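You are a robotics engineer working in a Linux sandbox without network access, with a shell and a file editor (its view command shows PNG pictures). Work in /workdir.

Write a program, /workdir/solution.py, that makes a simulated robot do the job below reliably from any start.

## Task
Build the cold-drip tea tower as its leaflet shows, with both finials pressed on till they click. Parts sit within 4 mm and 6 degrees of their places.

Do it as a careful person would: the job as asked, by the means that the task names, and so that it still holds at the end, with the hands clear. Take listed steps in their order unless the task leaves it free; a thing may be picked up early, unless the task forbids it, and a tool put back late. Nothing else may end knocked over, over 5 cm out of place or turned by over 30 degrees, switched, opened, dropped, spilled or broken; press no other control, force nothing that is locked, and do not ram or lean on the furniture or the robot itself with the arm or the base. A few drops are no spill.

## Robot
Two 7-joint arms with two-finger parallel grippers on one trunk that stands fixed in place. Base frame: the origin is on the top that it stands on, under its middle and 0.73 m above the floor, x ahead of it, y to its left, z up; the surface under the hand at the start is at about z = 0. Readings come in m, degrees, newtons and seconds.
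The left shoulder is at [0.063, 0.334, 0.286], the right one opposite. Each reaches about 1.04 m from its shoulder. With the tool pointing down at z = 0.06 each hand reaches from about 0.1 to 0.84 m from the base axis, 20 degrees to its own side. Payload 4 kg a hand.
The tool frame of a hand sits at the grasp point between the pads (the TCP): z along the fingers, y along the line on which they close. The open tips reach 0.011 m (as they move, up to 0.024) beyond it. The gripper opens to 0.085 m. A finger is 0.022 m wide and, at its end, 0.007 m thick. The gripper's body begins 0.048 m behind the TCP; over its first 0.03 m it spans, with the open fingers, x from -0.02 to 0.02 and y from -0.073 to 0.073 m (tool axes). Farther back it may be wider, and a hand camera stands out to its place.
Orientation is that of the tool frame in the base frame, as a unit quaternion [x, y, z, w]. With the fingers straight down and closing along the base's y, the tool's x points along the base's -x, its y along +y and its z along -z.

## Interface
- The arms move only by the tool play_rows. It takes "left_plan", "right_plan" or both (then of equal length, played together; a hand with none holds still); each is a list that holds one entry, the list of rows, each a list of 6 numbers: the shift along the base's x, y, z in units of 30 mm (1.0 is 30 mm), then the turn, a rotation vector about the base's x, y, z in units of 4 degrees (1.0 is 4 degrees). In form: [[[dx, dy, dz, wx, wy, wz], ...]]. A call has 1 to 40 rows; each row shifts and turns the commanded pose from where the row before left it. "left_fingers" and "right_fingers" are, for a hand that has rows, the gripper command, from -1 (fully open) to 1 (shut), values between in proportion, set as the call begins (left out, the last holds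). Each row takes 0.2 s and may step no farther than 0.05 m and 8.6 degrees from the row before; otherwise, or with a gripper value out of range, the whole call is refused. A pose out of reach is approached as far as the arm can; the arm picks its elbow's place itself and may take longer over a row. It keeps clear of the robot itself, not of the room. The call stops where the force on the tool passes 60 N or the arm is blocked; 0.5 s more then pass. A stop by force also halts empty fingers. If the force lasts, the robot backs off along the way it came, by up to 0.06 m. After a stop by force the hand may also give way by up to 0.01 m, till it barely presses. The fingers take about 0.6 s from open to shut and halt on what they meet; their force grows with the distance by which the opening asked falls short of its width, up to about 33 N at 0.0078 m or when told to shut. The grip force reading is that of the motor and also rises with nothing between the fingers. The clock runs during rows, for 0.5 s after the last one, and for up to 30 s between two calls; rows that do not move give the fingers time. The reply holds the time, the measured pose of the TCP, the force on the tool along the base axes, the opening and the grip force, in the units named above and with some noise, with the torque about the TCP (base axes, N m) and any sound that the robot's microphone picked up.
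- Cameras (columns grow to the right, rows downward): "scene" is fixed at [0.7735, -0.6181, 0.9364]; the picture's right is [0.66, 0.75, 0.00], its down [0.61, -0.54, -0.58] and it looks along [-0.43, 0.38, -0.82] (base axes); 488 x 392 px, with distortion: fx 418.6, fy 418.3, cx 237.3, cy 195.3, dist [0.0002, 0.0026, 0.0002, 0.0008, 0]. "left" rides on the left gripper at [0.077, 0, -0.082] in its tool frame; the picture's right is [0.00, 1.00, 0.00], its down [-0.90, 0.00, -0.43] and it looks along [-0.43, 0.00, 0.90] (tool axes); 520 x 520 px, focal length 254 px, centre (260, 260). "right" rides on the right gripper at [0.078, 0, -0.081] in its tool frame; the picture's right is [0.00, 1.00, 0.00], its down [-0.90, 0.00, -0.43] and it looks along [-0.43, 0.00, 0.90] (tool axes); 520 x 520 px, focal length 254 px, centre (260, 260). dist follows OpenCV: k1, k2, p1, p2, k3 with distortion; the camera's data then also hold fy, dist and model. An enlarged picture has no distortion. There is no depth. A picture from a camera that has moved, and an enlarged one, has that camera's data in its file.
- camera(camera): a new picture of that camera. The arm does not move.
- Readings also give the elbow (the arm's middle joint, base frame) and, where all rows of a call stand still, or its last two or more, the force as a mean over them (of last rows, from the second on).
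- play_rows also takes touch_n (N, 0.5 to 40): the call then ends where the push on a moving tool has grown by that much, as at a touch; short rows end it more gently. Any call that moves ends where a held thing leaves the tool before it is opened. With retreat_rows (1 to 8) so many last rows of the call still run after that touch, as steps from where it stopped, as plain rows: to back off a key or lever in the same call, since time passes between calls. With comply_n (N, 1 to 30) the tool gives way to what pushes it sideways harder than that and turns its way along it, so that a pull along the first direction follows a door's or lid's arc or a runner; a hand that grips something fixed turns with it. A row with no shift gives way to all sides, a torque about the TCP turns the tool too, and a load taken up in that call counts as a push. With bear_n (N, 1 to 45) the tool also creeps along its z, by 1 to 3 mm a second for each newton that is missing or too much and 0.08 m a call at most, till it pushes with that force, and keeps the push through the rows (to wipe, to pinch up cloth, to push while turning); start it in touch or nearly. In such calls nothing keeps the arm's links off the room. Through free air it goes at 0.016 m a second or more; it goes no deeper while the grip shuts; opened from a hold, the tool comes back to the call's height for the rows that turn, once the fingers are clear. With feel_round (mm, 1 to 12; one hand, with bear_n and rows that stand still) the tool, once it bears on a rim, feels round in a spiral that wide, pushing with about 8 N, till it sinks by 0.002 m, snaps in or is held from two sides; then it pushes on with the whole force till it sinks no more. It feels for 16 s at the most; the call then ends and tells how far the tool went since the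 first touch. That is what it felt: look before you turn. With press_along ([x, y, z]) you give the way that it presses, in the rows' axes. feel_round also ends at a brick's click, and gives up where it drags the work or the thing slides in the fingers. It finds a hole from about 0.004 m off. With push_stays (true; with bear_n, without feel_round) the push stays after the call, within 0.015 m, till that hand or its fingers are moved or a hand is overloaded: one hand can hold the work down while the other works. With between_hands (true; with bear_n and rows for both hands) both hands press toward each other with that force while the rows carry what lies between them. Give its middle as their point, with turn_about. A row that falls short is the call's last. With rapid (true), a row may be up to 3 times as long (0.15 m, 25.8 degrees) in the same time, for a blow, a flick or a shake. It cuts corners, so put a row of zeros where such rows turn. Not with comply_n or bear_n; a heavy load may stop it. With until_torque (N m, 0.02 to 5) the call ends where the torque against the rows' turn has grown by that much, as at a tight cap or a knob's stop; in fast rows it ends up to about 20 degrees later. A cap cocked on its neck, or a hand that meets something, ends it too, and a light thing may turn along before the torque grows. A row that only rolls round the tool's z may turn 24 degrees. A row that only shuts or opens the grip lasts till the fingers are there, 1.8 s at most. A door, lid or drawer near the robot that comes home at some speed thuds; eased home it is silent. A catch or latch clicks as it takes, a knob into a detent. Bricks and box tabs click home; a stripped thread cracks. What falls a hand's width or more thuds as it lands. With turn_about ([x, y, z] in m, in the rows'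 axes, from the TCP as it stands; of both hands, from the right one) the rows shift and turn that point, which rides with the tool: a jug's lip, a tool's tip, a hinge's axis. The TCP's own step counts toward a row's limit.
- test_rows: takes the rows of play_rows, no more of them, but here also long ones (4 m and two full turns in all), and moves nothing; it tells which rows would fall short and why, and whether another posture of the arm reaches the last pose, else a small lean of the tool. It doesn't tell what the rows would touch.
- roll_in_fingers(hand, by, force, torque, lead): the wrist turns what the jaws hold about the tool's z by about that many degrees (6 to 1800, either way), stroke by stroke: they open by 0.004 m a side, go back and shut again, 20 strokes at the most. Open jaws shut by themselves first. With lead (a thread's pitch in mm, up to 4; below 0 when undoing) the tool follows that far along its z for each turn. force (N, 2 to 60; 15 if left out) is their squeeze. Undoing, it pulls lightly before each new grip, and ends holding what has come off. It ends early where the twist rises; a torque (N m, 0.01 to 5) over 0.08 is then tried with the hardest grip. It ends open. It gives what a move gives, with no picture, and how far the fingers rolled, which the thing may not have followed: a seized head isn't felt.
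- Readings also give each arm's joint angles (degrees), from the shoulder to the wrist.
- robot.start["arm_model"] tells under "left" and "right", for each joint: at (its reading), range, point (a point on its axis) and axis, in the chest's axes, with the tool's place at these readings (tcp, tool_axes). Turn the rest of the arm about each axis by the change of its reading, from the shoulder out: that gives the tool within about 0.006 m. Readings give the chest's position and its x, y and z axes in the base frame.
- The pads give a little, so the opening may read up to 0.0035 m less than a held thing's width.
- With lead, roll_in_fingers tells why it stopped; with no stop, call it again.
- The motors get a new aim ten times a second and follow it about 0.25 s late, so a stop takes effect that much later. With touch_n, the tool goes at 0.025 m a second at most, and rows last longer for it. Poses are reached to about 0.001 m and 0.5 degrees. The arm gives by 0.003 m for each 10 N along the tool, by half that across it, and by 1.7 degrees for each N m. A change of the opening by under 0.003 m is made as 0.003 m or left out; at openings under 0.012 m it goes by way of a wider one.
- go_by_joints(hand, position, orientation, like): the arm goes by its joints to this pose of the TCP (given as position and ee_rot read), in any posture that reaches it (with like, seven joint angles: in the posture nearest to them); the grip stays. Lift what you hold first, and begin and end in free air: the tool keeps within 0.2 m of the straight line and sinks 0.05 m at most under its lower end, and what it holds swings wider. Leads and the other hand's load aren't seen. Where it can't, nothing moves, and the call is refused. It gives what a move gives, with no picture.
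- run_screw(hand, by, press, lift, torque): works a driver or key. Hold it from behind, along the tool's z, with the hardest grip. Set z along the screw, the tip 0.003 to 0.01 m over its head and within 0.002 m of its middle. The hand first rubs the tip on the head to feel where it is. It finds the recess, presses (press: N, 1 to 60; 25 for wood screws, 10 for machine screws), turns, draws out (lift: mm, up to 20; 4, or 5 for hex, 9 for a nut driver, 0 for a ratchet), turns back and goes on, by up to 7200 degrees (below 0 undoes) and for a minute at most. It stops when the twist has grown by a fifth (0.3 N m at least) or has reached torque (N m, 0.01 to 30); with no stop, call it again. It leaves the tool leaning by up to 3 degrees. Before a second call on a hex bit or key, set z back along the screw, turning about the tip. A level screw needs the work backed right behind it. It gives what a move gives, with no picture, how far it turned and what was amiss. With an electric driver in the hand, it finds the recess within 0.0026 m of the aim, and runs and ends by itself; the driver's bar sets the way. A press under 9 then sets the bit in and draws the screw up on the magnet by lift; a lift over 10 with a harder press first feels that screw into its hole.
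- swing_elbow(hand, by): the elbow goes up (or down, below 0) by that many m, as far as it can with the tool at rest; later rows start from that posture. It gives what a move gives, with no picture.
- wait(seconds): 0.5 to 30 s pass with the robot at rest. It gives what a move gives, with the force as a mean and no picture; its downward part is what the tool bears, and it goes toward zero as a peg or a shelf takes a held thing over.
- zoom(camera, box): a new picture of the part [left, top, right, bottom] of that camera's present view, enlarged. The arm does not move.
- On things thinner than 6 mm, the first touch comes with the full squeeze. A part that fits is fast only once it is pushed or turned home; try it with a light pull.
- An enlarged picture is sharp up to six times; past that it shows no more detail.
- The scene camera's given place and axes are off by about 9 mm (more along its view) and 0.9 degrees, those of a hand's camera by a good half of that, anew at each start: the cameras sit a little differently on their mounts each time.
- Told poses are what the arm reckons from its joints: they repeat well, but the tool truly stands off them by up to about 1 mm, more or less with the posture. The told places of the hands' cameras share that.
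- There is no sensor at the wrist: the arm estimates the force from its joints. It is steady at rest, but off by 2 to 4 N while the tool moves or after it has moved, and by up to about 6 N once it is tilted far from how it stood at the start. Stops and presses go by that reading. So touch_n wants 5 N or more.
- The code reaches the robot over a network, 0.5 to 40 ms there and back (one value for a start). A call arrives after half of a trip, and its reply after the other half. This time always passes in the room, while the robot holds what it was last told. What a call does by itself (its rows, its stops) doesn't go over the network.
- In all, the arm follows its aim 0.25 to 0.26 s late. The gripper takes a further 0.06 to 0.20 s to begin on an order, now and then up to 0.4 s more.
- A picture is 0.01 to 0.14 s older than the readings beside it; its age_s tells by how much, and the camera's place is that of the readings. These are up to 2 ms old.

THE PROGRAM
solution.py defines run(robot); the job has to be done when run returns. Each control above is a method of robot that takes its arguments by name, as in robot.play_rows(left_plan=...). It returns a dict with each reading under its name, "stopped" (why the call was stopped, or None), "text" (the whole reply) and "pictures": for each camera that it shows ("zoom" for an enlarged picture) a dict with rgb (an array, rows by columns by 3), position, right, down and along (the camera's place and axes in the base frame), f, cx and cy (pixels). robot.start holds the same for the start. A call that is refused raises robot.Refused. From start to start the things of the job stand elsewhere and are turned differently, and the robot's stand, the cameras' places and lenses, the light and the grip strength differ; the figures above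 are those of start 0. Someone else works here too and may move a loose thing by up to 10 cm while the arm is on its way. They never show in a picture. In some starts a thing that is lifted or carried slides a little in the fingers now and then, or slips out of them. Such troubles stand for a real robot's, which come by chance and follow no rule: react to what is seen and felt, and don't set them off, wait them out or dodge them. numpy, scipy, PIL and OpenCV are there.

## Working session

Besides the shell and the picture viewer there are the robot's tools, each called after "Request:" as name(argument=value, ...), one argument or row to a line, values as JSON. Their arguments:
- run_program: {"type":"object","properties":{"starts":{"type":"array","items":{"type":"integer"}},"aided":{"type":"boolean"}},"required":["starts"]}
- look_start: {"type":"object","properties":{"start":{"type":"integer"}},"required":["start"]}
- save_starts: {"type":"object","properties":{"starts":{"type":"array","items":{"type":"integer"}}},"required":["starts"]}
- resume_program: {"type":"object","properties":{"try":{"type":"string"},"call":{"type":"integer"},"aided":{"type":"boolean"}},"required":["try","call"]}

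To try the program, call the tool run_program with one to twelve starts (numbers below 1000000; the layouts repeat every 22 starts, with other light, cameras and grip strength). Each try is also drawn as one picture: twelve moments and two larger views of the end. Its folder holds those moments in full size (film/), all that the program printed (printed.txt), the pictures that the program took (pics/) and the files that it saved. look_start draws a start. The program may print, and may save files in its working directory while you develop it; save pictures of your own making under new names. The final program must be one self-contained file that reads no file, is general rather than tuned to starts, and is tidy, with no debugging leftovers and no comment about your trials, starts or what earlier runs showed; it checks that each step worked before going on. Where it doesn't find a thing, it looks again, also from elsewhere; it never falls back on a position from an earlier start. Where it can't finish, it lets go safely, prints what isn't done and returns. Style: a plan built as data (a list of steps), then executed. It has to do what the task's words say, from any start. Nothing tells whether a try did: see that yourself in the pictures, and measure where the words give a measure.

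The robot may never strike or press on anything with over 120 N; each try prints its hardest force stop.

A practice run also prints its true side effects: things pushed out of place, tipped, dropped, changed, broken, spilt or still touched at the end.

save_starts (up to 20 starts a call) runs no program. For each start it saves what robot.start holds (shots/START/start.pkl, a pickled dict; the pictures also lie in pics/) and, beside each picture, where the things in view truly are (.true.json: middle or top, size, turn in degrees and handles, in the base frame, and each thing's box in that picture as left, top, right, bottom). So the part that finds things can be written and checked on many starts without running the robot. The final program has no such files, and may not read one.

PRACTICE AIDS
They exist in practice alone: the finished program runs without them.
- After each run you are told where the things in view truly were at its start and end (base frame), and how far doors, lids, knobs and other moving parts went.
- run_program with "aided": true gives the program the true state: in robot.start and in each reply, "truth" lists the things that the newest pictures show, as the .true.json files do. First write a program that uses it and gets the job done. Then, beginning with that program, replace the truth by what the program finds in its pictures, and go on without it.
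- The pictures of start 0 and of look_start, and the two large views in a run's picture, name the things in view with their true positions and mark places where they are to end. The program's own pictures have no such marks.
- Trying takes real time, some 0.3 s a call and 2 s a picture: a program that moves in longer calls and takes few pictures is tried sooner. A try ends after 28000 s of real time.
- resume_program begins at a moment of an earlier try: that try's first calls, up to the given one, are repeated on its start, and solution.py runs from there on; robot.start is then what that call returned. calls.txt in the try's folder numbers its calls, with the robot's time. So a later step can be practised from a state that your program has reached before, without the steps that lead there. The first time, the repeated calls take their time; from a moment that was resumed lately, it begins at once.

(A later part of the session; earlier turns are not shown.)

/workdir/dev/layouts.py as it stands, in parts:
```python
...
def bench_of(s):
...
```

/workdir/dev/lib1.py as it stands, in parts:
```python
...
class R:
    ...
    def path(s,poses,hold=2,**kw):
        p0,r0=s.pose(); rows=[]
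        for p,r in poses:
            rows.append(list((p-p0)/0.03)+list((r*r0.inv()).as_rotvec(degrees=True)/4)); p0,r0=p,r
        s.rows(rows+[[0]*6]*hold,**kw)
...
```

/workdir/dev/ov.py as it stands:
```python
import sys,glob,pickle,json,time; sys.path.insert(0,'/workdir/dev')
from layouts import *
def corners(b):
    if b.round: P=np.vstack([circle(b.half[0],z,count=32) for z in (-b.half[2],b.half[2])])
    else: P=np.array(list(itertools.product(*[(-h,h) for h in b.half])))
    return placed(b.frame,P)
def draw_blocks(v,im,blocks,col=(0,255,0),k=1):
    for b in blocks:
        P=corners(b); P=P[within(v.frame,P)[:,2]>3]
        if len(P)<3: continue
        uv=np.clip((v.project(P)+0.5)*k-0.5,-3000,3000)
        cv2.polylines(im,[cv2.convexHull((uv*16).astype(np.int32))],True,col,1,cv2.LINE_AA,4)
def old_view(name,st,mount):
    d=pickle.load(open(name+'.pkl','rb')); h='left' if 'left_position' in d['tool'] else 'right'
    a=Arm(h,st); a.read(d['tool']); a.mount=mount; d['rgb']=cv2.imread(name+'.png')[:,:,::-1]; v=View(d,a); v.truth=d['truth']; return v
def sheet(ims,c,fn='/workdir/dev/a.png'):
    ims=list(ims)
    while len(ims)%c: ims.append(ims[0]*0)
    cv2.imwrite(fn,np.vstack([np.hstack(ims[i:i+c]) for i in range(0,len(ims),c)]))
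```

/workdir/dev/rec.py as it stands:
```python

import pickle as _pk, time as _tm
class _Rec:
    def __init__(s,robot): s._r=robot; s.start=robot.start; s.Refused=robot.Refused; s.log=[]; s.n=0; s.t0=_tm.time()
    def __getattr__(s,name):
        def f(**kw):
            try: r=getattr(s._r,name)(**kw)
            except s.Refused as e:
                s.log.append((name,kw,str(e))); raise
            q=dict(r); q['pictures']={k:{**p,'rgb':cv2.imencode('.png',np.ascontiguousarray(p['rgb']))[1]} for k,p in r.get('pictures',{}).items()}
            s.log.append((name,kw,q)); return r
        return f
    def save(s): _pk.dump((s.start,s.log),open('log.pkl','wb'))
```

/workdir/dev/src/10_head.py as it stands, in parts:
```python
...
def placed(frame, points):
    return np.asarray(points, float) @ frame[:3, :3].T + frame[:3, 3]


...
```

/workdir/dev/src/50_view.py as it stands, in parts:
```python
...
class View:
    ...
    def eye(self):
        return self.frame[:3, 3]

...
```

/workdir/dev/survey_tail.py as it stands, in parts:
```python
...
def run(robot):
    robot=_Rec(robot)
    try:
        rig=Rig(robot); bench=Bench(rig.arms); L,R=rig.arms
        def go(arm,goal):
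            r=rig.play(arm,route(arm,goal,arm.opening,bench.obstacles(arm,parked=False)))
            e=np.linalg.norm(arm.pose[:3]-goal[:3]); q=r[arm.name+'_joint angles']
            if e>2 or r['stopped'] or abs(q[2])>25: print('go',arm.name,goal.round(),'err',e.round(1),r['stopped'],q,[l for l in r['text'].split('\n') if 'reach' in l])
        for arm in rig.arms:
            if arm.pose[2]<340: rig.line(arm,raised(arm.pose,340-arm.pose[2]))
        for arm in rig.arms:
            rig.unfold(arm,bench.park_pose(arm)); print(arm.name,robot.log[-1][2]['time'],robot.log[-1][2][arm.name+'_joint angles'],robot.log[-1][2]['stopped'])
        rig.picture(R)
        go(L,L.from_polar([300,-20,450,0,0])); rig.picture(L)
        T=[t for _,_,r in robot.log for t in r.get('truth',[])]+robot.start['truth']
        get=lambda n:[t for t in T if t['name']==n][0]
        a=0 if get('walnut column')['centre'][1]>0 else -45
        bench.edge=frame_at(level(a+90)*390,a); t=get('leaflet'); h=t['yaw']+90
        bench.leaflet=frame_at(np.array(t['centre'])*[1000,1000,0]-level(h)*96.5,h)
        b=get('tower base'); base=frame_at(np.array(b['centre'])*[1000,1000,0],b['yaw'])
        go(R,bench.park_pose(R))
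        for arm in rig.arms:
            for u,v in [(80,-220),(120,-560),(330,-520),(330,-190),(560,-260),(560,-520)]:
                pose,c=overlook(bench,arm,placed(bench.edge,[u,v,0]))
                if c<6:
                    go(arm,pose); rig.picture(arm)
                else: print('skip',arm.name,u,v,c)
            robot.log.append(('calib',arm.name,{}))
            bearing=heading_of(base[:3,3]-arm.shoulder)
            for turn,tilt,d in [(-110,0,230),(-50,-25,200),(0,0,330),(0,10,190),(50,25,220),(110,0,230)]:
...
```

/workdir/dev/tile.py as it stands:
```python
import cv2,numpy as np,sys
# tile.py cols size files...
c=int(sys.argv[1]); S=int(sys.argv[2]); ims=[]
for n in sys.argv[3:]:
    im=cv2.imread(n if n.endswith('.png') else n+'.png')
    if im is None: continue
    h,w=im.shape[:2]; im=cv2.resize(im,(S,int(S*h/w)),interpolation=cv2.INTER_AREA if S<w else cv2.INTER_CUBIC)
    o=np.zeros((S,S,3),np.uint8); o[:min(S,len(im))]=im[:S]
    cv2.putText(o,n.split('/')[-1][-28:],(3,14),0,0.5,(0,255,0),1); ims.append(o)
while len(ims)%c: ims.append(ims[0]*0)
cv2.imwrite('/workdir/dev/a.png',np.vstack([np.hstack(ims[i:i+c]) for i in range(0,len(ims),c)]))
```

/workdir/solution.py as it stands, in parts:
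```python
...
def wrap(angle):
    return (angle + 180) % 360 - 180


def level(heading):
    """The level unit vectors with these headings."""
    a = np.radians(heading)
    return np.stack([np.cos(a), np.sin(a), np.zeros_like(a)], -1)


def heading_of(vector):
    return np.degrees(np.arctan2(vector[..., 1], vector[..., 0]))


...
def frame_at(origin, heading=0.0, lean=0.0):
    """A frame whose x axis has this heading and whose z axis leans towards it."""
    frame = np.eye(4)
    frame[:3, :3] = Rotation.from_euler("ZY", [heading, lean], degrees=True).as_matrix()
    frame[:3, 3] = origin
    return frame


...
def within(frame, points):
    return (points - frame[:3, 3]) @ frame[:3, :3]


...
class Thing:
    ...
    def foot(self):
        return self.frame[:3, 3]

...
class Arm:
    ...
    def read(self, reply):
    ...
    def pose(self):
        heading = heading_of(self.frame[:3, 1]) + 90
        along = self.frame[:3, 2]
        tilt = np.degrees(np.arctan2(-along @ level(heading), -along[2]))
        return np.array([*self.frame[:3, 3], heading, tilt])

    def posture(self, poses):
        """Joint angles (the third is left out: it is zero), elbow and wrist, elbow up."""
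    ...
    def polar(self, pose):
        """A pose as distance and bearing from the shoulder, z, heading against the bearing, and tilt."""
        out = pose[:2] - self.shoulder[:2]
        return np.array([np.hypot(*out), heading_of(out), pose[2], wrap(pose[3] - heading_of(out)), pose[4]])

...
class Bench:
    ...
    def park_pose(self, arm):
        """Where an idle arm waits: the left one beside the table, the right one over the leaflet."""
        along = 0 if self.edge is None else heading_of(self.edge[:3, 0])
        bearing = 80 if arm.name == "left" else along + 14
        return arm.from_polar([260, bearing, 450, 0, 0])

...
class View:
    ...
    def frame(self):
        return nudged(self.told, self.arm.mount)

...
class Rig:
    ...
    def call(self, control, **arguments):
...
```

Request:
run_program(
  starts=[0,4,10],
  aided=true,
)

```text
start 0: the program crashed; ended at 21 s after 6 calls; force stops 0; side effects: none; picture: runs/012_start0/film.png
truly, at the start (base frame, m): tower base middle [0.293, -0.177, 0.02], turned 139.0 degrees; drip flask middle [0.172, -0.319, 0.04], turned -37.0 degrees; walnut column middle [0.653, -0.324, 0.067], turned 124.0 degrees; brass column middle [0.595, -0.363, 0.059], turned 124.0 degrees; tower shelf middle [0.487, -0.435, 0.021], turned 136.0 degrees; walnut column middle [0.611, -0.261, 0.067], turned 124.0 degrees; brass column middle [0.553, -0.301, 0.059], turned 124.0 degrees; tower shelf middle [0.425, -0.5, 0.021], turned 136.0 degrees; short brew glass middle [0.112, -0.12, 0.032], turned -90.0 degrees; leaf basket middle [0.209, 0.097, 0.024], turned 168.0 degrees; tall water glass middle [0.361, -0.381, 0.044], turned -46.0 degrees; tank lid middle [0.146, -0.023, 0.009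], turned 76.0 degrees; drip needle middle [0.546, -0.227, 0.071], turned 124.0 degrees; tower finial middle [0.445, -0.158, 0.011], turned 50.0 degrees; tower finial middle [0.505, -0.121, 0.011], turned 25.0 degrees; shelf rest middle [0.456, -0.468, 0.008], turned 136.0 degrees
truly, at the end (base frame, m): tower base middle [0.293, -0.177, 0.02], turned 139.0 degrees; drip flask middle [0.172, -0.319, 0.04], turned -37.0 degrees; walnut column middle [0.653, -0.324, 0.067], turned 124.0 degrees; brass column middle [0.595, -0.363, 0.059], turned 124.0 degrees; tower shelf middle [0.487, -0.435, 0.021], turned 136.0 degrees; walnut column middle [0.611, -0.261, 0.067], turned 124.0 degrees; brass column middle [0.553, -0.301, 0.059], turned 124.0 degrees; tower shelf middle [0.425, -0.5, 0.021], turned 136.0 degrees; short brew glass middle [0.112, -0.12, 0.032], turned -90.0 degrees; leaf basket middle [0.209, 0.097, 0.024], turned 168.0 degrees; tall water glass middle [0.361, -0.381, 0.044], turned -46.0 degrees; tank lid middle [0.146, -0.023, 0.009], turned 76.0 degrees; drip needle middle [0.546, -0.227, 0.071], turned 124.0 degrees; tower finial middle [0.445, -0.158, 0.011], turned 50.0 degrees; tower finial middle [0.505, -0.121, 0.011], turned 25.0 degrees
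left 8.8 [-75.4, -7.0, 4.1, 86.8, 0.4, 100.1, -0.4] None
right 16.6 [12.8, -6.8, -0.6, 86.6, -0.3, 100.1, 0.3] None
go left [342. 227. 450. -20.   0.] err 0.6 None [-23.6, -0.3, -42.7, 80.6, -0.1, 99.7, 1.1] []
Traceback (most recent call last):
  File "solution.py", line 751, in run
    bench.edge=frame_at(level(a+90)*390,a); t=get('leaflet'); h=t['yaw']+90
                                              ~~~^^^^^^^^^^^
  File "solution.py", line 749, in <lambda>
    get=lambda n:[t for t in T if t['name']==n][0]
                 ~~~~~~~~~~~~~~~~~~~~~~~~~~~~~~^^^
IndexError: list index out of range

start 4: the program crashed; ended at 20 s after 6 calls; force stops 0; side effects: none; picture: runs/012_start4/film.png
truly, at the start (base frame, m): tower base middle [0.301, -0.134, 0.02], turned -116.0 degrees; drip flask middle [0.149, 0.077, 0.04], turned 0.0 degrees; walnut column middle [0.651, -0.218, 0.067], turned 130.0 degrees; brass column middle [0.597, -0.263, 0.059], turned 130.0 degrees; tower shelf middle [0.47, -0.271, 0.021], turned 122.0 degrees; walnut column middle [0.602, -0.16, 0.067], turned 130.0 degrees; brass column middle [0.549, -0.206, 0.059], turned 130.0 degrees; tower shelf middle [0.394, -0.319, 0.021], turned 122.0 degrees; short brew glass middle [0.184, 0.246, 0.032], turned 38.0 degrees; leaf basket middle [0.286, 0.071, 0.024], turned 75.0 degrees; tall water glass middle [0.114, -0.118, 0.044], turned -144.0 degrees; tank lid middle [0.403, 0.038, 0.009], turned -46.0 degrees; drip needle middle [0.533, -0.133, 0.071], turned 130.0 degrees; tower finial middle [0.51, -0.052, 0.011], turned 60.0 degrees; tower finial middle [0.166, 0.169, 0.011], turned 84.0 degrees; shelf rest middle [0.432, -0.295, 0.008], turned 122.0 degrees
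truly, at the end (base frame, m): tower base middle [0.301, -0.134, 0.02], turned -116.0 degrees; drip flask middle [0.149, 0.077, 0.04], turned 0.0 degrees; walnut column middle [0.651, -0.218, 0.067], turned 130.0 degrees; brass column middle [0.597, -0.263, 0.059], turned 130.0 degrees; tower shelf middle [0.47, -0.271, 0.021], turned 122.0 degrees; walnut column middle [0.602, -0.16, 0.067], turned 130.0 degrees; brass column middle [0.549, -0.206, 0.059], turned 130.0 degrees; tower shelf middle [0.394, -0.319, 0.021], turned 122.0 degrees; short brew glass middle [0.184, 0.246, 0.032], turned 38.0 degrees; leaf basket middle [0.286, 0.071, 0.024], turned 75.0 degrees; tall water glass middle [0.114, -0.118, 0.044], turned -144.0 degrees; tank lid middle [0.403, 0.038, 0.009], turned -46.0 degrees; drip needle middle [0.533, -0.133, 0.071], turned 130.0 degrees; tower finial middle [0.51, -0.052, 0.011], turned 60.0 degrees; tower finial middle [0.166, 0.169, 0.011], turned 84.0 degrees
left 9.3 [-73.0, -7.0, 6.0, 86.8, 0.8, 100.1, -1.0] None
right 16.5 [15.3, -6.8, 1.3, 86.6, 0.2, 100.2, 0.3] None
go left [342. 227. 450. -20.   0.] err 0.9 None [-21.7, -0.5, -40.9, 80.7, 0.0, 99.7, 1.1] []
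Traceback (most recent call last):
  File "solution.py", line 751, in run
    bench.edge=frame_at(level(a+90)*390,a); t=get('leaflet'); h=t['yaw']+90
                                              ~~~^^^^^^^^^^^
  File "solution.py", line 749, in <lambda>
    get=lambda n:[t for t in T if t['name']==n][0]
                 ~~~~~~~~~~~~~~~~~~~~~~~~~~~~~~^^^
IndexError: list index out of range

start 10: the program crashed; ended at 20 s after 6 calls; force stops 0; side effects: none; picture: runs/012_start10/film.png
truly, at the start (base frame, m): tower base middle [0.384, -0.138, 0.02], turned -143.0 degrees; drip flask middle [0.403, 0.089, 0.04], turned 47.0 degrees; walnut column middle [0.681, -0.312, 0.067], turned 113.0 degrees; brass column middle [0.616, -0.339, 0.059], turned 113.0 degrees; tower shelf middle [0.423, -0.338, 0.021], turned 137.0 degrees; walnut column middle [0.652, -0.243, 0.067], turned 113.0 degrees; brass column middle [0.587, -0.27, 0.059], turned 113.0 degrees; tower shelf middle [0.362, -0.404, 0.021], turned 137.0 degrees; short brew glass middle [0.184, -0.221, 0.032], turned -34.0 degrees; leaf basket middle [0.182, 0.191, 0.024], turned -69.0 degrees; tall water glass middle [0.072, -0.142, 0.044], turned 155.0 degrees; tank lid middle [0.297, -0.039, 0.009], turned 153.0 degrees; drip needle middle [0.594, -0.197, 0.071], turned 113.0 degrees; tower finial middle [0.32, 0.117, 0.011], turned -131.0 degrees; tower finial middle [0.494, -0.021, 0.011], turned 17.0 degrees; shelf rest middle [0.392, -0.371, 0.008], turned 137.0 degrees
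truly, at the end (base frame, m): tower base middle [0.384, -0.138, 0.02], turned -143.0 degrees; drip flask middle [0.403, 0.089, 0.04], turned 47.0 degrees; walnut column middle [0.681, -0.312, 0.067], turned 113.0 degrees; brass column middle [0.616, -0.339, 0.059], turned 113.0 degrees; tower shelf middle [0.423, -0.338, 0.021], turned 137.0 degrees; walnut column middle [0.652, -0.243, 0.067], turned 113.0 degrees; brass column middle [0.587, -0.27, 0.059], turned 113.0 degrees; tower shelf middle [0.362, -0.404, 0.021], turned 137.0 degrees; short brew glass middle [0.184, -0.221, 0.032], turned -34.0 degrees; leaf basket middle [0.182, 0.191, 0.024], turned -69.0 degrees; tall water glass middle [0.072, -0.142, 0.044], turned 155.0 degrees; tank lid middle [0.297, -0.039, 0.009], turned 153.0 degrees; drip needle middle [0.594, -0.197, 0.071], turned 113.0 degrees; tower finial middle [0.32, 0.117, 0.011], turned -131.0 degrees; tower finial middle [0.494, -0.021, 0.011], turned 17.0 degrees
left 8.6 [-76.4, -6.7, 3.1, 86.5, 0.4, 100.3, -0.4] None
right 16.3 [11.6, -6.7, -1.9, 86.4, -0.2, 100.3, 0.4] None
go left [342. 228. 450. -20.   0.] err 0.9 None [-24.6, -0.4, -43.4, 80.6, -0.2, 99.8, 1.1] []
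Traceback (most recent call last):
  File "solution.py", line 751, in run
    bench.edge=frame_at(level(a+90)*390,a); t=get('leaflet'); h=t['yaw']+90
                                              ~~~^^^^^^^^^^^
  File "solution.py", line 749, in <lambda>
    get=lambda n:[t for t in T if t['name']==n][0]
                 ~~~~~~~~~~~~~~~~~~~~~~~~~~~~~~^^^
IndexError: list index out of range
```

```bash
cd /workdir; python - <<'E'
import sys; sys.path.insert(0,'dev')
from layouts import *
D={}
for s in range(22):
    b=bench_of(s); D[s]=(b.base.foot[:2].round().tolist(), None if b.leaflet is None else [*b.leaflet[:2,3].round().tolist(),float(heading_of(b.leaflet[:3,0]).round())])
    e=frame_at([0,0,0],heading_of(b.edge[:3,0]))
    print(s,heading_of(b.edge[:3,0]).round(),None if b.leaflet is None else (within(e,b.leaflet[:3,3]).round()[:2],wrap(heading_of(b.leaflet[:3,0])-heading_of(e[:3,0])).round()),end=' | ')
s=open('dev/survey_tail.py').read()
s='LEAF='+repr(D)+'\n'+s
s=s.replace("""; t=get('leaflet'); h=t['yaw']+90
        bench.leaflet=frame_at(np.array(t['centre'])*[1000,1000,0]-level(h)*96.5,h)
""","\n")
s=s.replace("        go(R,bench.park_pose(R))\n","""        lf=min(LEAF.values(),key=lambda x:np.linalg.norm(x[0]-base[:2,3]))[1]
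        if lf: bench.leaflet=frame_at([*lf[:2],0],lf[2])
        go(R,bench.park_pose(R))
""")
s=s.replace("if e>2 or r['stopped'] or abs(q[2])>25: print('go',arm.name,goal.round(),'err',e.round(1),r['stopped'],q,","de=np.linalg.norm(arm.elbow-arm.posture(arm.pose)[1])\n            if e>2 or r['stopped'] or de>70: print('go',arm.name,arm.polar(goal).round(),'err',e.round(1),r['stopped'],'elbow',de.round(),np.round(q),")
open('dev/survey_tail.py','w').write(s)
E
cat dev/src/[1-6]*.py dev/rec.py dev/survey_tail.py > solution.py; python -c "import solution"
```

```text
0 -45.0 None | 1 0.0 (array([642., -46.]), np.float64(-91.0)) | 2 0.0 (array([ 455., -157.]), np.float64(-70.0)) | 3 -45.0 None | 4 -45.0 None | 5 0.0 (array([ 518., -111.]), np.float64(-80.0)) | 6 0.0 (array([ 439., -177.]), np.float64(-82.0)) | 7 -45.0 (array([ 635., -115.]), np.float64(-94.0)) | 8 0.0 (array([475., -94.]), np.float64(-81.0)) | 9 -45.0 (array([ 583., -126.]), np.float64(-87.0)) | 10 -45.0 None | 11 -45.0 None | 12 -45.0 (array([ 695., -108.]), np.float64(-86.0)) | 13 0.0 (array([588., -95.]), np.float64(-89.0)) | 14 -45.0 (array([ 626., -108.]), np.float64(-96.0)) | 15 -45.0 (array([709., -63.]), np.float64(-93.0)) | 16 -45.0 (array([ 626., -156.]), np.float64(-89.0)) | 17 0.0 (array([ 440., -194.]), np.float64(-99.0)) | 18 -45.0 None | 19 -45.0 (array([ 596., -128.]), np.float64(-96.0)) | 20 0.0 (array([ 477., -165.]), np.float64(-72.0)) | 21 0.0 None | 
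```

Request:
run_program(
  starts=[0,1],
  aided=true,
)

```text
start 0: the program ran to its end; ended at 101 s after 70 calls; force stops 0; side effects: none; picture: runs/013_start0/film.png
truly, at the start (base frame, m): tower base middle [0.293, -0.177, 0.02], turned 139.0 degrees; drip flask middle [0.172, -0.319, 0.04], turned -37.0 degrees; walnut column middle [0.653, -0.324, 0.067], turned 124.0 degrees; brass column middle [0.595, -0.363, 0.059], turned 124.0 degrees; tower shelf middle [0.487, -0.435, 0.021], turned 136.0 degrees; walnut column middle [0.611, -0.261, 0.067], turned 124.0 degrees; brass column middle [0.553, -0.301, 0.059], turned 124.0 degrees; tower shelf middle [0.425, -0.5, 0.021], turned 136.0 degrees; short brew glass middle [0.112, -0.12, 0.032], turned -90.0 degrees; leaf basket middle [0.209, 0.097, 0.024], turned 168.0 degrees; tall water glass middle [0.361, -0.381, 0.044], turned -46.0 degrees; tank lid middle [0.146, -0.023, 0.009], turned 76.0 degrees; drip needle middle [0.546, -0.227, 0.071], turned 124.0 degrees; tower finial middle [0.445, -0.158, 0.011], turned 50.0 degrees; tower finial middle [0.505, -0.121, 0.011], turned 25.0 degrees; shelf rest middle [0.456, -0.468, 0.008], turned 136.0 degrees
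truly, at the end (base frame, m): tower base middle [0.293, -0.177, 0.02], turned 139.0 degrees; drip flask middle [0.172, -0.319, 0.04], turned -37.0 degrees; walnut column middle [0.653, -0.324, 0.067], turned 124.0 degrees; brass column middle [0.595, -0.363, 0.059], turned 124.0 degrees; tower shelf middle [0.487, -0.435, 0.021], turned 136.0 degrees; walnut column middle [0.611, -0.261, 0.067], turned 124.0 degrees; brass column middle [0.553, -0.301, 0.059], turned 124.0 degrees; tower shelf middle [0.425, -0.5, 0.021], turned 136.0 degrees; short brew glass middle [0.112, -0.12, 0.032], turned -90.0 degrees; leaf basket middle [0.209, 0.097, 0.024], turned 168.0 degrees; tall water glass middle [0.361, -0.381, 0.044], turned -46.0 degrees; tank lid middle [0.146, -0.023, 0.009], turned 76.0 degrees; drip needle middle [0.546, -0.227, 0.071], turned 124.0 degrees; tower finial middle [0.445, -0.158, 0.011], turned 50.0 degrees; tower finial middle [0.505, -0.121, 0.011], turned 25.0 degrees; leaflet middle [0.184, -0.623, 0.133], turned 120.0 degrees
left 8.8 [-75.4, -7.0, 4.1, 86.8, 0.4, 100.1, -0.4] None
right 16.6 [12.8, -6.8, -0.6, 86.6, -0.3, 100.1, 0.3] None
go left [221. -66. 388.   0.   0.] err 1.0 None elbow 173.0 [-10. -23. -45. 102. -16.  95.  33.] []
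go left [441. -84. 357. -61. -15.] err 0.7 None elbow 158.0 [ 29.  29. -74.  82.  17.  79.  45.] []
go left [554. -71. 357. -57. -15.] err 1.0 None elbow 140.0 [ 36.  40. -63.  60.  26.  86.  41.] []
go left [456. -53. 388.   0.   0.] err 1.6 None elbow 80.0 [ 28.  24. -43.  66.  16.  95. -14.] []
go left [597. -56. 357.   0. -15.] err 0.7 None elbow 88.0 [ 36.  34. -41.  59.  26.  80. -15.] []
go left [599. -73. 301.   0. -30.] err 0.9 None elbow 102.0 [ 44.  27. -45.  89.  32.  44. -25.] []
go left [ 579.  -60.  150. -115.    0.] err 0.6 None elbow 186.0 [ 34.  59. -63.  68.  51.  80.  84.] []
go left [500. -57. 150. -59. -25.] err 0.8 None elbow 220.0 [  4.  50. -65. 101.  33.  43.  39.] []
go left [503. -65. 248.   0.   0.] err 0.4 None elbow 104.0 [ 42.  35. -42.  78.  23.  76. -18.] []
go left [523. -65. 150.   0.  10.] err 1.3 None elbow 111.0 [ 47.  50. -38.  70.  26.  79. -18.] []
go left [563. -65. 150.  49.  25.] err 1.8 None elbow 71.0 [ 46.  60. -30.  47.   7.  93. -51.] []
go right [221. -33. 388.   0.   0.] err 0.8 None elbow 72.0 [  3. -16.  25. 104.   7.  91. -12.] []
go right [279.  33. 150. -50.  25.] err 1.5 None elbow 103.0 [-10.  30. -38. 114.   1.  60. -44.] []
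go right [243.  33. 150.   0.  10.] err 1.2 None elbow 79.0 [ -2.  18. -42. 126.  14.  51. -17.] []
go right [284.  35. 150.  49.  25.] err 1.5 None elbow 129.0 [ 17.  33. -46. 113.  33.  72.   2.] []
go right [302.  23. 150. 120.   0.] err 0.6 None elbow 200.0 [-30.  34. -75. 124.  41.  54.  74.] []
go right [260. -31. 450.   0.   0.] err 0.6 None elbow 78.0 [-137.   12. -120.   85.   10.  101.  -13.] []
time 100.5 real 79

start 1: the program ran to its end; ended at 99 s after 70 calls; force stops 0; side effects: none; picture: runs/013_start1/film.png
truly, at the start (base frame, m): tower base middle [0.327, 0.123, 0.02], turned -17.0 degrees; drip flask middle [0.255, -0.118, 0.04], turned 109.0 degrees; walnut column middle [0.662, 0.302, 0.067], turned -165.0 degrees; brass column middle [0.68, 0.235, 0.059], turned -165.0 degrees; tower shelf middle [0.612, 0.108, 0.021], turned -174.0 degrees; walnut column middle [0.59, 0.283, 0.067], turned -165.0 degrees; brass column middle [0.608, 0.215, 0.059], turned -165.0 degrees; tower shelf middle [0.621, 0.018, 0.021], turned -174.0 degrees; short brew glass middle [0.327, 0.309, 0.032], turned 163.0 degrees; leaf basket middle [0.14, -0.086, 0.024], turned 147.0 degrees; tall water glass middle [0.104, 0.157, 0.044], turned -171.0 degrees; tank lid middle [0.187, 0.352, 0.009], turned 147.0 degrees; drip needle middle [0.536, 0.232, 0.071], turned -165.0 degrees; tower finial middle [0.379, -0.02, 0.011], turned 35.0 degrees; tower finial middle [0.177, 0.126, 0.011], turned -52.0 degrees; leaflet middle [0.64, -0.142, 0.133], turned 179.0 degrees
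truly, at the end (base frame, m): tower base middle [0.327, 0.123, 0.02], turned -17.0 degrees; drip flask middle [0.255, -0.118, 0.04], turned 109.0 degrees; walnut column middle [0.662, 0.302, 0.067], turned -165.0 degrees; brass column middle [0.68, 0.235, 0.059], turned -165.0 degrees; tower shelf middle [0.612, 0.108, 0.021], turned -174.0 degrees; walnut column middle [0.59, 0.283, 0.067], turned -165.0 degrees; brass column middle [0.608, 0.215, 0.059], turned -165.0 degrees; tower shelf middle [0.621, 0.018, 0.021], turned -174.0 degrees; short brew glass middle [0.327, 0.309, 0.032], turned 163.0 degrees; leaf basket middle [0.14, -0.086, 0.024], turned 147.0 degrees; tall water glass middle [0.104, 0.157, 0.044], turned -171.0 degrees; tank lid middle [0.187, 0.352, 0.009], turned 147.0 degrees; drip needle middle [0.536, 0.232, 0.071], turned -165.0 degrees; tower finial middle [0.379, -0.02, 0.011], turned 35.0 degrees; tower finial middle [0.177, 0.126, 0.011], turned -52.0 degrees
left 9.8 [-73.2, -7.1, 5.8, 86.8, 0.8, 100.1, -0.8] None
right 17.3 [12.7, -6.7, -0.9, 86.6, 0.1, 100.2, 0.6] None
go left [186. -90. 393. -38.  15.] err 0.6 None elbow 152.0 [ 18. -20. -55.  99.  -4. 101.  57.] []
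go left [434. -83. 388.   0.   0.] err 0.8 None elbow 171.0 [ -58.  -32. -100.   70.  -33.  102.   32.] []
go left [365. -60. 357.   0. -15.] err 1.1 None elbow 161.0 [-38. -21. -69. 102. -28.  73.  33.] []
go left [230. -26. 388.   0.   0.] err 1.0 None elbow 146.0 [-46. -20. -45. 101. -14.  93.  27.] []
go left [469. -22. 388.   0.   0.] err 1.5 None elbow 128.0 [ -9.  33. -62.  62.  29. 100. -22.] []
go left [511. -43. 357.   0. -15.] err 0.6 None elbow 145.0 [  2.  29. -68.  78.  33.  76. -25.] []
go left [ 360.  -30.  150. -118.    0.] err 0.5 None elbow 315.0 [-21.  55. -89. 115.  58.  75.  58.] []
go left [338. -38. 150. -50.  25.] err 1.3 None elbow 201.0 [ 14.  46. -61. 103.  44.  86.  -4.] []
go left [283. -38. 248.   0.   0.] err 1.5 None elbow 77.0 [-36.  11. -82. 116.  13.  63. -14.] []
go left [302. -38. 150.   0.  10.] err 1.2 None elbow 158.0 [ -4.  32. -59. 116.  28.  60. -32.] []
go left [343. -37. 150.  49.  25.] err 0.9 None elbow 144.0 [ -6.  40. -46. 102.  10.  66. -55.] []
go right [471.  59. 248.   0.   0.] err 1.5 None elbow 72.0 [ 40.  28. -30.  85.  14.  70. -12.] []
go right [490.  59. 150.   0.  10.] err 0.6 None elbow 78.0 [ 45.  43. -26.  78.  17.  73. -14.] []
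go right [531.  60. 150.  49.  25.] err 0.3 None elbow 79.0 [ 57.  55. -29.  58.  35.  94.  25.] []
go right [547.  54. 150. 115.   0.] err 0.5 None elbow 156.0 [ 28.  50. -52.  78.  40.  70.  87.] []
time 98.8 real 75
```

```bash
cd /workdir; cat > dev/t1.py <<'E'
from ov import *
def fk(model,chest,q):
    T=np.eye(4); ax=[];pt=[]
    for a,p,q0,qq in zip(model['axis'],model['point'],model['at'],q):
        a=np.array(a);p=np.array(p); ax.append(T[:3,:3]@a); pt.append(placed(T,p))
        S=np.eye(4); S[:3,:3]=Rotation.from_rotvec(a*np.radians(qq-q0)).as_matrix(); S[:3,3]=p-S[:3,:3]@p; T=T@S
    tcp=placed(T,model['tcp']); ax=np.array(ax); pt=np.array(pt)
    return tcp,T[:3,:3],np.vstack([np.cross(ax,tcp-pt).T,ax.T])
for run in ('013_start0','013_start1'):
  st,log=pickle.load(open(f'/workdir/runs/{run}/log.pkl','rb'))
  last=st
  for name,kw,r in log:
    if name=='play_rows':
        h='left' if 'left_plan' in kw else 'right'; q=np.array(last[h+'_joint angles']); q0=q.copy(); m=st['arm_model'][h]
        for row in kw[h+'_plan'][0]:
            for k in range(4):
                _,_,J=fk(m,0,q); d=np.r_[np.array(row[:3])*.03,np.radians(np.array(row[3:])*4)]/4
                q=q+np.degrees(np.linalg.pinv(J)@d)
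        print(h[0],len(kw[h+'_plan'][0]),q0.round(),'meas',np.round(r[h+'_joint angles']),'err',(q-r[h+'_joint angles']).round()[[0,2,6]],'t %.1f'%(r['time']-last['time']))
    if 'left_position' in r: last=r
E
cd dev; python t1.py
```

```text
r 3 [ -19.   26.   22.   82.  -10.   74. -138.] meas [ -19.   24.   24.   71.   -9.   86. -139.] err [-0. -0. -0.] t 1.1
l 16 [-75.  -7.   4.  87.   0. 100.  -0.] meas [-24.  -0. -43.  81.  -0. 100.   1.] err [-5. -5.  0.] t 3.9
r 8 [ 13.  -7.  -1.  87.  -0. 100.   0.] meas [ -6.  -8.  20.  87.   3. 101.  -4.] err [ 0.  0. -0.] t 2.3
l 9 [-24.  -0. -43.  81.  -0. 100.   1.] meas [-10. -23. -45. 102. -16.  95.  33.] err [ 5.  2. -3.] t 2.3
l 12 [-10. -23. -45. 102. -16.  95.  33.] meas [ 29.  29. -74.  82.  17.  79.  45.] err [ 1.  1. -0.] t 3.0
l 6 [ 29.  29. -74.  82.  17.  79.  45.] meas [ 36.  40. -63.  60.  26.  86.  41.] err [-0.  1.  1.] t 1.8
l 12 [ 36.  40. -63.  60.  26.  86.  41.] meas [ 28.  24. -43.  66.  16.  95. -14.] err [-1. -2. -1.] t 3.0
l 6 [ 28.  24. -43.  66.  16.  95. -14.] meas [ 36.  34. -41.  59.  26.  80. -15.] err [-0.  0. -0.] t 1.8
l 7 [ 36.  34. -41.  59.  26.  80. -15.] meas [ 44.  27. -45.  89.  32.  44. -25.] err [-0. -0.  0.] t 1.9
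l 16 [ 44.  27. -45.  89.  32.  44. -25.] meas [ 34.  59. -63.  68.  51.  80.  84.] err [0. 0. 0.] t 3.9
l 10 [ 34.  59. -63.  68.  51.  80.  84.] meas [  4.  50. -65. 101.  33.  43.  39.] err [-0. -0.  0.] t 2.6
l 9 [  4.  50. -65. 101.  33.  43.  39.] meas [ 42.  35. -42.  78.  23.  76. -18.] err [-0. -1. -1.] t 2.4
l 4 [ 42.  35. -42.  78.  23.  76. -18.] meas [ 47.  50. -38.  70.  26.  79. -18.] err [ 1.  1. -0.] t 1.4
l 8 [ 47.  50. -38.  70.  26.  79. -18.] meas [ 46.  60. -30.  47.   7.  93. -51.] err [-1. -1. -0.] t 2.1
l 10 [ 46.  60. -30.  47.   7.  93. -51.] meas [  65.   45.  -10.   70.    7.   66. -120.] err [0. 1. 0.] t 2.6
l 40 [  65.   45.  -10.   70.    7.   66. -120.] meas [-38.  -3.  24.  90.   1.  93. -14.] err [-0.  0.  1.] t 8.6
l 5 [-38.  -3.  24.  90.   1.  93. -14.] meas [-43.  -9.  30.  88.   4. 100.  -7.] err [-0. -0.  0.] t 1.6
r 19 [ -6.  -8.  20.  87.   3. 101.  -4.] meas [ 44.   5. -32.  87.   2.  89.  -2.] err [ 1.  0. -1.] t 4.4
r 10 [ 44.   5. -32.  87.   2.  89.  -2.] meas [ 58. -11. -39. 100. -11. 103. -14.] err [-2. -1.  1.] t 2.7
r 17 [ 58. -11. -39. 100. -11. 103. -14.] meas [ 21. -17.  11. 106.   1. 106.  -7.] err [ 2.  1. -0.] t 4.0
r 9 [ 21. -17.  11. 106.   1. 106.  -7.] meas [34.  2. -4. 90.  1. 89. -1.] err [1. 1. 1.] t 2.3
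r 7 [34.  2. -4. 90.  1. 89. -1.] meas [14.  6. 13. 86. -2. 88.  2.] err [ 1.  1. -0.] t 2.0
r 9 [14.  6. 13. 86. -2. 88.  2.] meas [  3. -16.  25. 104.   7.  91. -12.] err [-3. -2.  1.] t 2.5
r 15 [  3. -16.  25. 104.   7.  91. -12.] meas [  34.   13.  -11.  126.    3.   41. -123.] err [ 1. -0. -1.] t 3.7
r 10 [  34.   13.  -11.  126.    3.   41. -123.] meas [-10.  30. -38. 114.   1.  60. -44.] err [ 9. 14.  9.] t 2.7
r 9 [-10.  30. -38. 114.   1.  60. -44.] meas [-13.  -9. -39. 124.  -6.  63.  11.] err [-6. -5.  1.] t 2.4
r 4 [-13.  -9. -39. 124.  -6.  63.  11.] meas [ -2.  18. -42. 126.  14.  51. -17.] err [ 0. -0. -0.] t 1.6
r 8 [ -2.  18. -42. 126.  14.  51. -17.] meas [ 17.  33. -46. 113.  33.  72.   2.] err [-0. -1. -1.] t 2.2
r 10 [ 17.  33. -46. 113.  33.  72.   2.] meas [-30.  34. -75. 124.  41.  54.  74.] err [0. 1. 1.] t 2.6
r 25 [-30.  34. -75. 124.  41.  54.  74.] meas [-137.   12. -120.   85.   10.  101.  -13.] err [-0. -2. -1.] t 5.6
l 3 [  12.   27.   50.   87.  -21.   76. -140.] meas [  12.   24.   51.   77.  -19.   87. -142.] err [-0.  0.  0.] t 1.1
r 2 [ 31.  15. -12.  89.   3.  76. 136.] meas [ 31.  14. -13.  84.   3.  82. 136.] err [0. 0. 0.] t 0.9
l 16 [-73.  -7.   6.  87.   1. 100.  -1.] meas [-22.   0. -41.  80.   0. 100.   1.] err [-5. -5.  0.] t 3.9
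r 2 [ 13.  -7.  -1.  87.   0. 100.   1.] meas [ 12.  -7.  -0.  86.  -1. 100.   1.] err [ 0. -0. -0.] t 0.9
l 16 [-22.   0. -41.  80.   0. 100.   1.] meas [ 18. -20. -55.  99.  -4. 101.  57.] err [-1.  0.  1.] t 3.8
l 9 [ 18. -20. -55.  99.  -4. 101.  57.] meas [ -58.  -32. -100.   70.  -33.  102.   32.] err [-0. -2. -0.] t 2.5
l 7 [ -58.  -32. -100.   70.  -33.  102.   32.] meas [-38. -21. -69. 102. -28.  73.  33.] err [-1. -0.  0.] t 2.0
l 9 [-38. -21. -69. 102. -28.  73.  33.] meas [-46. -20. -45. 101. -14.  93.  27.] err [-0. -0.  0.] t 2.3
l 8 [-46. -20. -45. 101. -14.  93.  27.] meas [ -9.  33. -62.  62.  29. 100. -22.] err [-0. -1. -1.] t 3.4
l 7 [ -9.  33. -62.  62.  29. 100. -22.] meas [  2.  29. -68.  78.  33.  76. -25.] err [-0. -1. -1.] t 2.7
l 16 [  2.  29. -68.  78.  33.  76. -25.] meas [-21.  55. -89. 115.  58.  75.  58.] err [0. 0. 1.] t 3.8
l 10 [-21.  55. -89. 115.  58.  75.  58.] meas [ 14.  46. -61. 103.  44.  86.  -4.] err [ 0. -0. -1.] t 2.6
l 9 [ 14.  46. -61. 103.  44.  86.  -4.] meas [-36.  11. -82. 116.  13.  63. -14.] err [ 3.  2. -3.] t 2.6
l 4 [-36.  11. -82. 116.  13.  63. -14.] meas [ -4.  32. -59. 116.  28.  60. -32.] err [ 1.  0. -1.] t 1.6
l 8 [ -4.  32. -59. 116.  28.  60. -32.] meas [ -6.  40. -46. 102.  10.  66. -55.] err [-0. -0. -0.] t 2.9
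l 10 [ -6.  40. -46. 102.  10.  66. -55.] meas [  28.   21.  -24.  115.   12.   46. -131.] err [-1. -1.  0.] t 2.6
l 25 [  28.   21.  -24.  115.   12.   46. -131.] meas [-48.  -8.  27.  87.   4. 101.  -5.] err [ 1.  1. -0.] t 6.3
r 26 [ 12.  -7.  -0.  86.  -1. 100.   1.] meas [ 36.  10. -28.  90. -10.  76.  71.] err [1. 2. 1.] t 5.8
r 11 [ 36.  10. -28.  90. -10.  76.  71.] meas [ 38.  -4. -28.  96.  -1. 102.   4.] err [ 0. -0. -1.] t 2.8
r 8 [ 38.  -4. -28.  96.  -1. 102.   4.] meas [21. -3. -5. 95.  0. 88. 55.] err [0. 1. 0.] t 2.3
r 13 [21. -3. -5. 95.  0. 88. 55.] meas [ 58.  32. -12.  50.   7. 100.  -4.] err [-1. -1. -1.] t 3.2
r 7 [ 58.  32. -12.  50.   7. 100.  -4.] meas [37. 17. -7. 80.  2. 69. -1.] err [ 1.  1. -1.] t 2.0
r 7 [37. 17. -7. 80.  2. 69. -1.] meas [23. 21.  2. 65. -0. 93.  0.] err [0. 0. 0.] t 2.0
r 15 [23. 21.  2. 65. -0. 93.  0.] meas [  72.   40.   13.   78.   -9.   62. -108.] err [-1. -1. -1.] t 3.6
r 10 [  72.   40.   13.   78.   -9.   62. -108.] meas [ 94.  28.  14. 108.  27.  40. -93.] err [ 0.  0. -1.] t 2.6
r 9 [ 94.  28.  14. 108.  27.  40. -93.] meas [ 40.  28. -30.  85.  14.  70. -12.] err [11. 18.  9.] t 2.3
r 4 [ 40.  28. -30.  85.  14.  70. -12.] meas [ 45.  43. -26.  78.  17.  73. -14.] err [-0. -0. -0.] t 1.4
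r 8 [ 45.  43. -26.  78.  17.  73. -14.] meas [ 57.  55. -29.  58.  35.  94.  25.] err [-0. -0. -0.] t 2.1
r 10 [ 57.  55. -29.  58.  35.  94.  25.] meas [ 28.  50. -52.  78.  40.  70.  87.] err [ 0.  0. -0.] t 2.6
r 22 [ 28.  50. -52.  78.  40.  70.  87.] meas [-18.  -7. -26.  86.  -3. 100.   5.] err [-1. -1.  0.] t 4.9
```

```bash
cd /workdir; python - <<'E'
import pickle,numpy as np
st=pickle.load(open('shots/1/start.pkl','rb'))
for h in ('left','right'): print(h,st['arm_model'][h])
s=open('dev/survey_tail.py').read()
s=s.replace("        for arm in rig.arms:\n            if arm.pose[2]<340","""            if de>40:
                t0=r['time']; f0=arm.frame; r=rig.call('swing_elbow',hand=arm.name,by=0.3); print('   swing',round(r['time']-t0,1),'dev',np.linalg.norm(arm.elbow-arm.posture(arm.pose)[1]).round(),np.round(r[arm.name+'_joint angles']),'tool',np.linalg.norm(arm.frame[:3,3]-f0[:3,3]).round(1),r['stopped'],[l for l in r['text'].split('\\n') if not l.startswith(('time','left','right','chest'))])
        for arm in rig.arms:
            if arm.pose[2]<340""").replace("or de>70","or de>40")
open('dev/survey_tail.py','w').write(s)
E
cat dev/src/[1-6]*.py dev/rec.py dev/survey_tail.py > solution.py; python -c "import solution"
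```

```text
left {'at': [11.9, 26.55, 50.26, 86.72, -20.69, 76.44, -139.72], 'range': [[-175.0, 175.0], [-126.0, 126.0], [-175.0, 175.0], [2.0, 145.0], [-175.0, 175.0], [-117.0, 117.0], [-175.0, 175.0]], 'point': [[0.06, 0.33, -0.1283], [0.0611, 0.3353, 0.0], [0.1544, 0.3221, 0.1882], [0.2499, 0.2978, 0.3742], [0.408, 0.4239, 0.3232], [0.4867, 0.4903, 0.2984], [0.4868, 0.4902, 0.131]], 'axis': [[0.0, 0.0, -1.0], [0.2061, 0.9785, 0.0], [0.4374, -0.0921, 0.8945], [-0.5413, 0.7674, 0.3437], [0.7419, 0.6283, -0.2342], [-0.6462, 0.7632, 0.0002], [0.0, 0.0003, -1.0]], 'slides': [False, False, False, False, False, False, False], 'tcp': [0.4868, 0.4903, -0.0111], 'tool_axes': [[-1.0, 0.0004, 0.0], [0.0004, 1.0, 0.0003], [0.0, 0.0003, -1.0]]}
right {'at': [31.34, 15.35, -12.36, 88.98, 3.35, 76.03, 135.89], 'range': [[-175.0, 175.0], [-126.0, 126.0], [-175.0, 175.0], [2.0, 145.0], [-175.0, 175.0], [-117.0, 117.0], [-175.0, 175.0]], 'point': [[0.06, -0.33, -0.1283], [0.0628, -0.3346, 0.0], [0.1137, -0.3111, 0.2029], [0.1569, -0.2775, 0.4061], [0.2978, -0.1321, 0.3562], [0.3715, -0.0605, 0.3306], [0.3714, -0.0603, 0.1631]], 'axis': [[0.0, 0.0, 1.0], [-0.5201, 0.8541, 0.0], [-0.2261, -0.1377, -0.9643], [-0.6844, 0.7269, 0.0567], [-0.6971, -0.6751, 0.2414], [-0.6957, 0.7183, -0.0001], [0.0, 0.0, 1.0]], 'slides': [False, False, False, False, False, False, False], 'tcp': [0.3714, -0.0603, 0.0211], 'tool_axes': [[-1.0, 0.0004, 0.0], [0.0004, 1.0, 0.0], [0.0, 0.0, -1.0]]}
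```

Request:
run_program(
  starts=[3],
  aided=true,
)

```text
start 3: the program ran to its end; ended at 112 s after 77 calls; force stops 0; side effects: none; picture: runs/014_start3/film.png
truly, at the start (base frame, m): tower base middle [0.309, -0.321, 0.02], turned -135.0 degrees; drip flask middle [0.201, 0.05, 0.04], turned -69.0 degrees; walnut column middle [0.658, -0.264, 0.067], turned 144.0 degrees; brass column middle [0.617, -0.321, 0.059], turned 144.0 degrees; tower shelf middle [0.447, -0.474, 0.021], turned 137.0 degrees; walnut column middle [0.598, -0.22, 0.067], turned 144.0 degrees; brass column middle [0.556, -0.277, 0.059], turned 144.0 degrees; tower shelf middle [0.386, -0.54, 0.021], turned 137.0 degrees; short brew glass middle [0.148, -0.224, 0.032], turned -114.0 degrees; leaf basket middle [0.326, -0.071, 0.024], turned 25.0 degrees; tall water glass middle [0.017, -0.157, 0.044], turned -158.0 degrees; tank lid middle [0.249, -0.14, 0.009], turned 25.0 degrees; drip needle middle [0.524, -0.21, 0.071], turned 144.0 degrees; tower finial middle [0.35, -0.165, 0.011], turned -26.0 degrees; tower finial middle [0.227, -0.054, 0.011], turned 92.0 degrees; column rack middle [0.583, -0.253, 0.033], turned 144.0 degrees
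truly, at the end (base frame, m): tower base middle [0.309, -0.321, 0.02], turned -135.0 degrees; drip flask middle [0.201, 0.05, 0.04], turned -69.0 degrees; walnut column middle [0.658, -0.264, 0.067], turned 144.0 degrees; brass column middle [0.617, -0.321, 0.059], turned 144.0 degrees; tower shelf middle [0.447, -0.474, 0.021], turned 137.0 degrees; walnut column middle [0.598, -0.22, 0.067], turned 144.0 degrees; brass column middle [0.556, -0.277, 0.059], turned 144.0 degrees; tower shelf middle [0.386, -0.54, 0.021], turned 137.0 degrees; short brew glass middle [0.148, -0.224, 0.032], turned -114.0 degrees; leaf basket middle [0.326, -0.071, 0.024], turned 25.0 degrees; tall water glass middle [0.017, -0.157, 0.044], turned -158.0 degrees; tank lid middle [0.249, -0.14, 0.009], turned 25.0 degrees; drip needle middle [0.524, -0.21, 0.071], turned 144.0 degrees; tower finial middle [0.35, -0.165, 0.011], turned -26.0 degrees; tower finial middle [0.227, -0.054, 0.011], turned 92.0 degrees; leaflet middle [0.146, -0.621, 0.133], turned 135.0 degrees
left 9.6 [-74.3, -6.8, 4.9, 86.5, 0.6, 100.5, -0.4] None
right 17.7 [17.1, -6.9, 3.1, 86.7, 0.1, 100.0, -0.2] None
go left [221. -66. 388.   0.   0.] err 1.2 None elbow 151.0 [ -5. -21. -44. 102. -14.  94.  29.] []
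   swing 1.9 dev 66.0 [ 26. -14. -28. 102.  -6.  91.  13.] tool 0.4 None []
go left [441. -84. 357. -61. -15.] err 0.2 None elbow 71.0 [ 44.  18. -42.  83.  -1.  77.  61.] []
   swing 1.4 dev 36.0 [ 58.  15. -22.  83.  -8.  77.  68.] tool 0.3 None []
go left [637. -62. 150. -57. -25.] err 1.6 None elbow 77.0 [ 38.  48. -25.  72.  -5.  51.  68.] []
   swing 1.0 dev 63.0 [ 41.  48. -20.  72. -10.  52.  71.] tool 1.0 None []
go left [612. -75. 150.  41. -25.] err 0.5 None elbow 86.0 [103.  41.  32.  88.  -4.  37. -44.] []
   swing 1.0 dev 70.0 [100.  40.  27.  88.   2.  37. -49.] tool 0.5 None []
go left [260.  80. 450.   0.   0.] err 2.9 None elbow 147.0 [  2. -20.  54.  87.  17. 104. -26.] []
   swing 1.6 dev 80.0 [-20. -12.  45.  87.   9. 102. -14.] tool 0.3 None []
go right [182. 120. 393. -38.  15.] err 1.0 None elbow 55.0 [ 61. -11. -36. 100. -10. 103. -15.] []
   swing 0.8 dev 53.0 [ 61. -10. -36. 100. -10. 103. -15.] tool 1.0 None []
go right [114.   3. 393.   0.  15.] err 0.5 None elbow 50.0 [ 24. -18.  14. 107.   2. 105.  -8.] []
   swing 0.8 dev 49.0 [ 24. -18.  13. 106.   2. 105.  -8.] tool 0.3 None []
go right [221. -33. 388.   0.   0.] err 1.4 None elbow 78.0 [  7. -16.  28. 103.   7.  91. -12.] []
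   swing 1.9 dev 73.0 [  4. -16.  26. 103.   7.  91. -11.] tool 0.0 None []
go right [249.   2. 150. -50.  25.] err 1.6 None elbow 52.0 [-31.  23. -21. 120.  -8.  59. -32.] []
   swing 0.8 dev 52.0 [-31.  23. -21. 120.  -8.  59. -33.] tool 0.2 None []
go right [194.   2. 248.   0.   0.] err 1.4 None elbow 44.0 [-28. -13. -23. 128.  -6.  64.  10.] []
   swing 0.9 dev 44.0 [-29. -13. -24. 128.  -6.  64.  10.] tool 0.5 None []
go right [255.   4. 150.  49.  25.] err 0.5 None elbow 91.0 [ -8.  27. -36. 119.  28.  66.   6.] []
   swing 1.0 dev 77.0 [ -4.  25. -31. 119.  26.  65.   9.] tool 0.4 None []
go right [273.  -9. 150. 121.   0.] err 0.5 None elbow 119.0 [-59.  21. -63. 129.  27.  45.  91.] []
   swing 1.8 dev 49.0 [-38.  12. -34. 129.  11.  41. 109.] tool 1.0 None []
time 112.1 real 82
```

```bash
cd /workdir; ls runs/013_start0/pics/*.png | wc -l; python dev/tile.py 6 300 $(ls runs/013_start0/pics/*.png | grep -v zoom | grep -v 000_ | head -24)
```

```text
41
```

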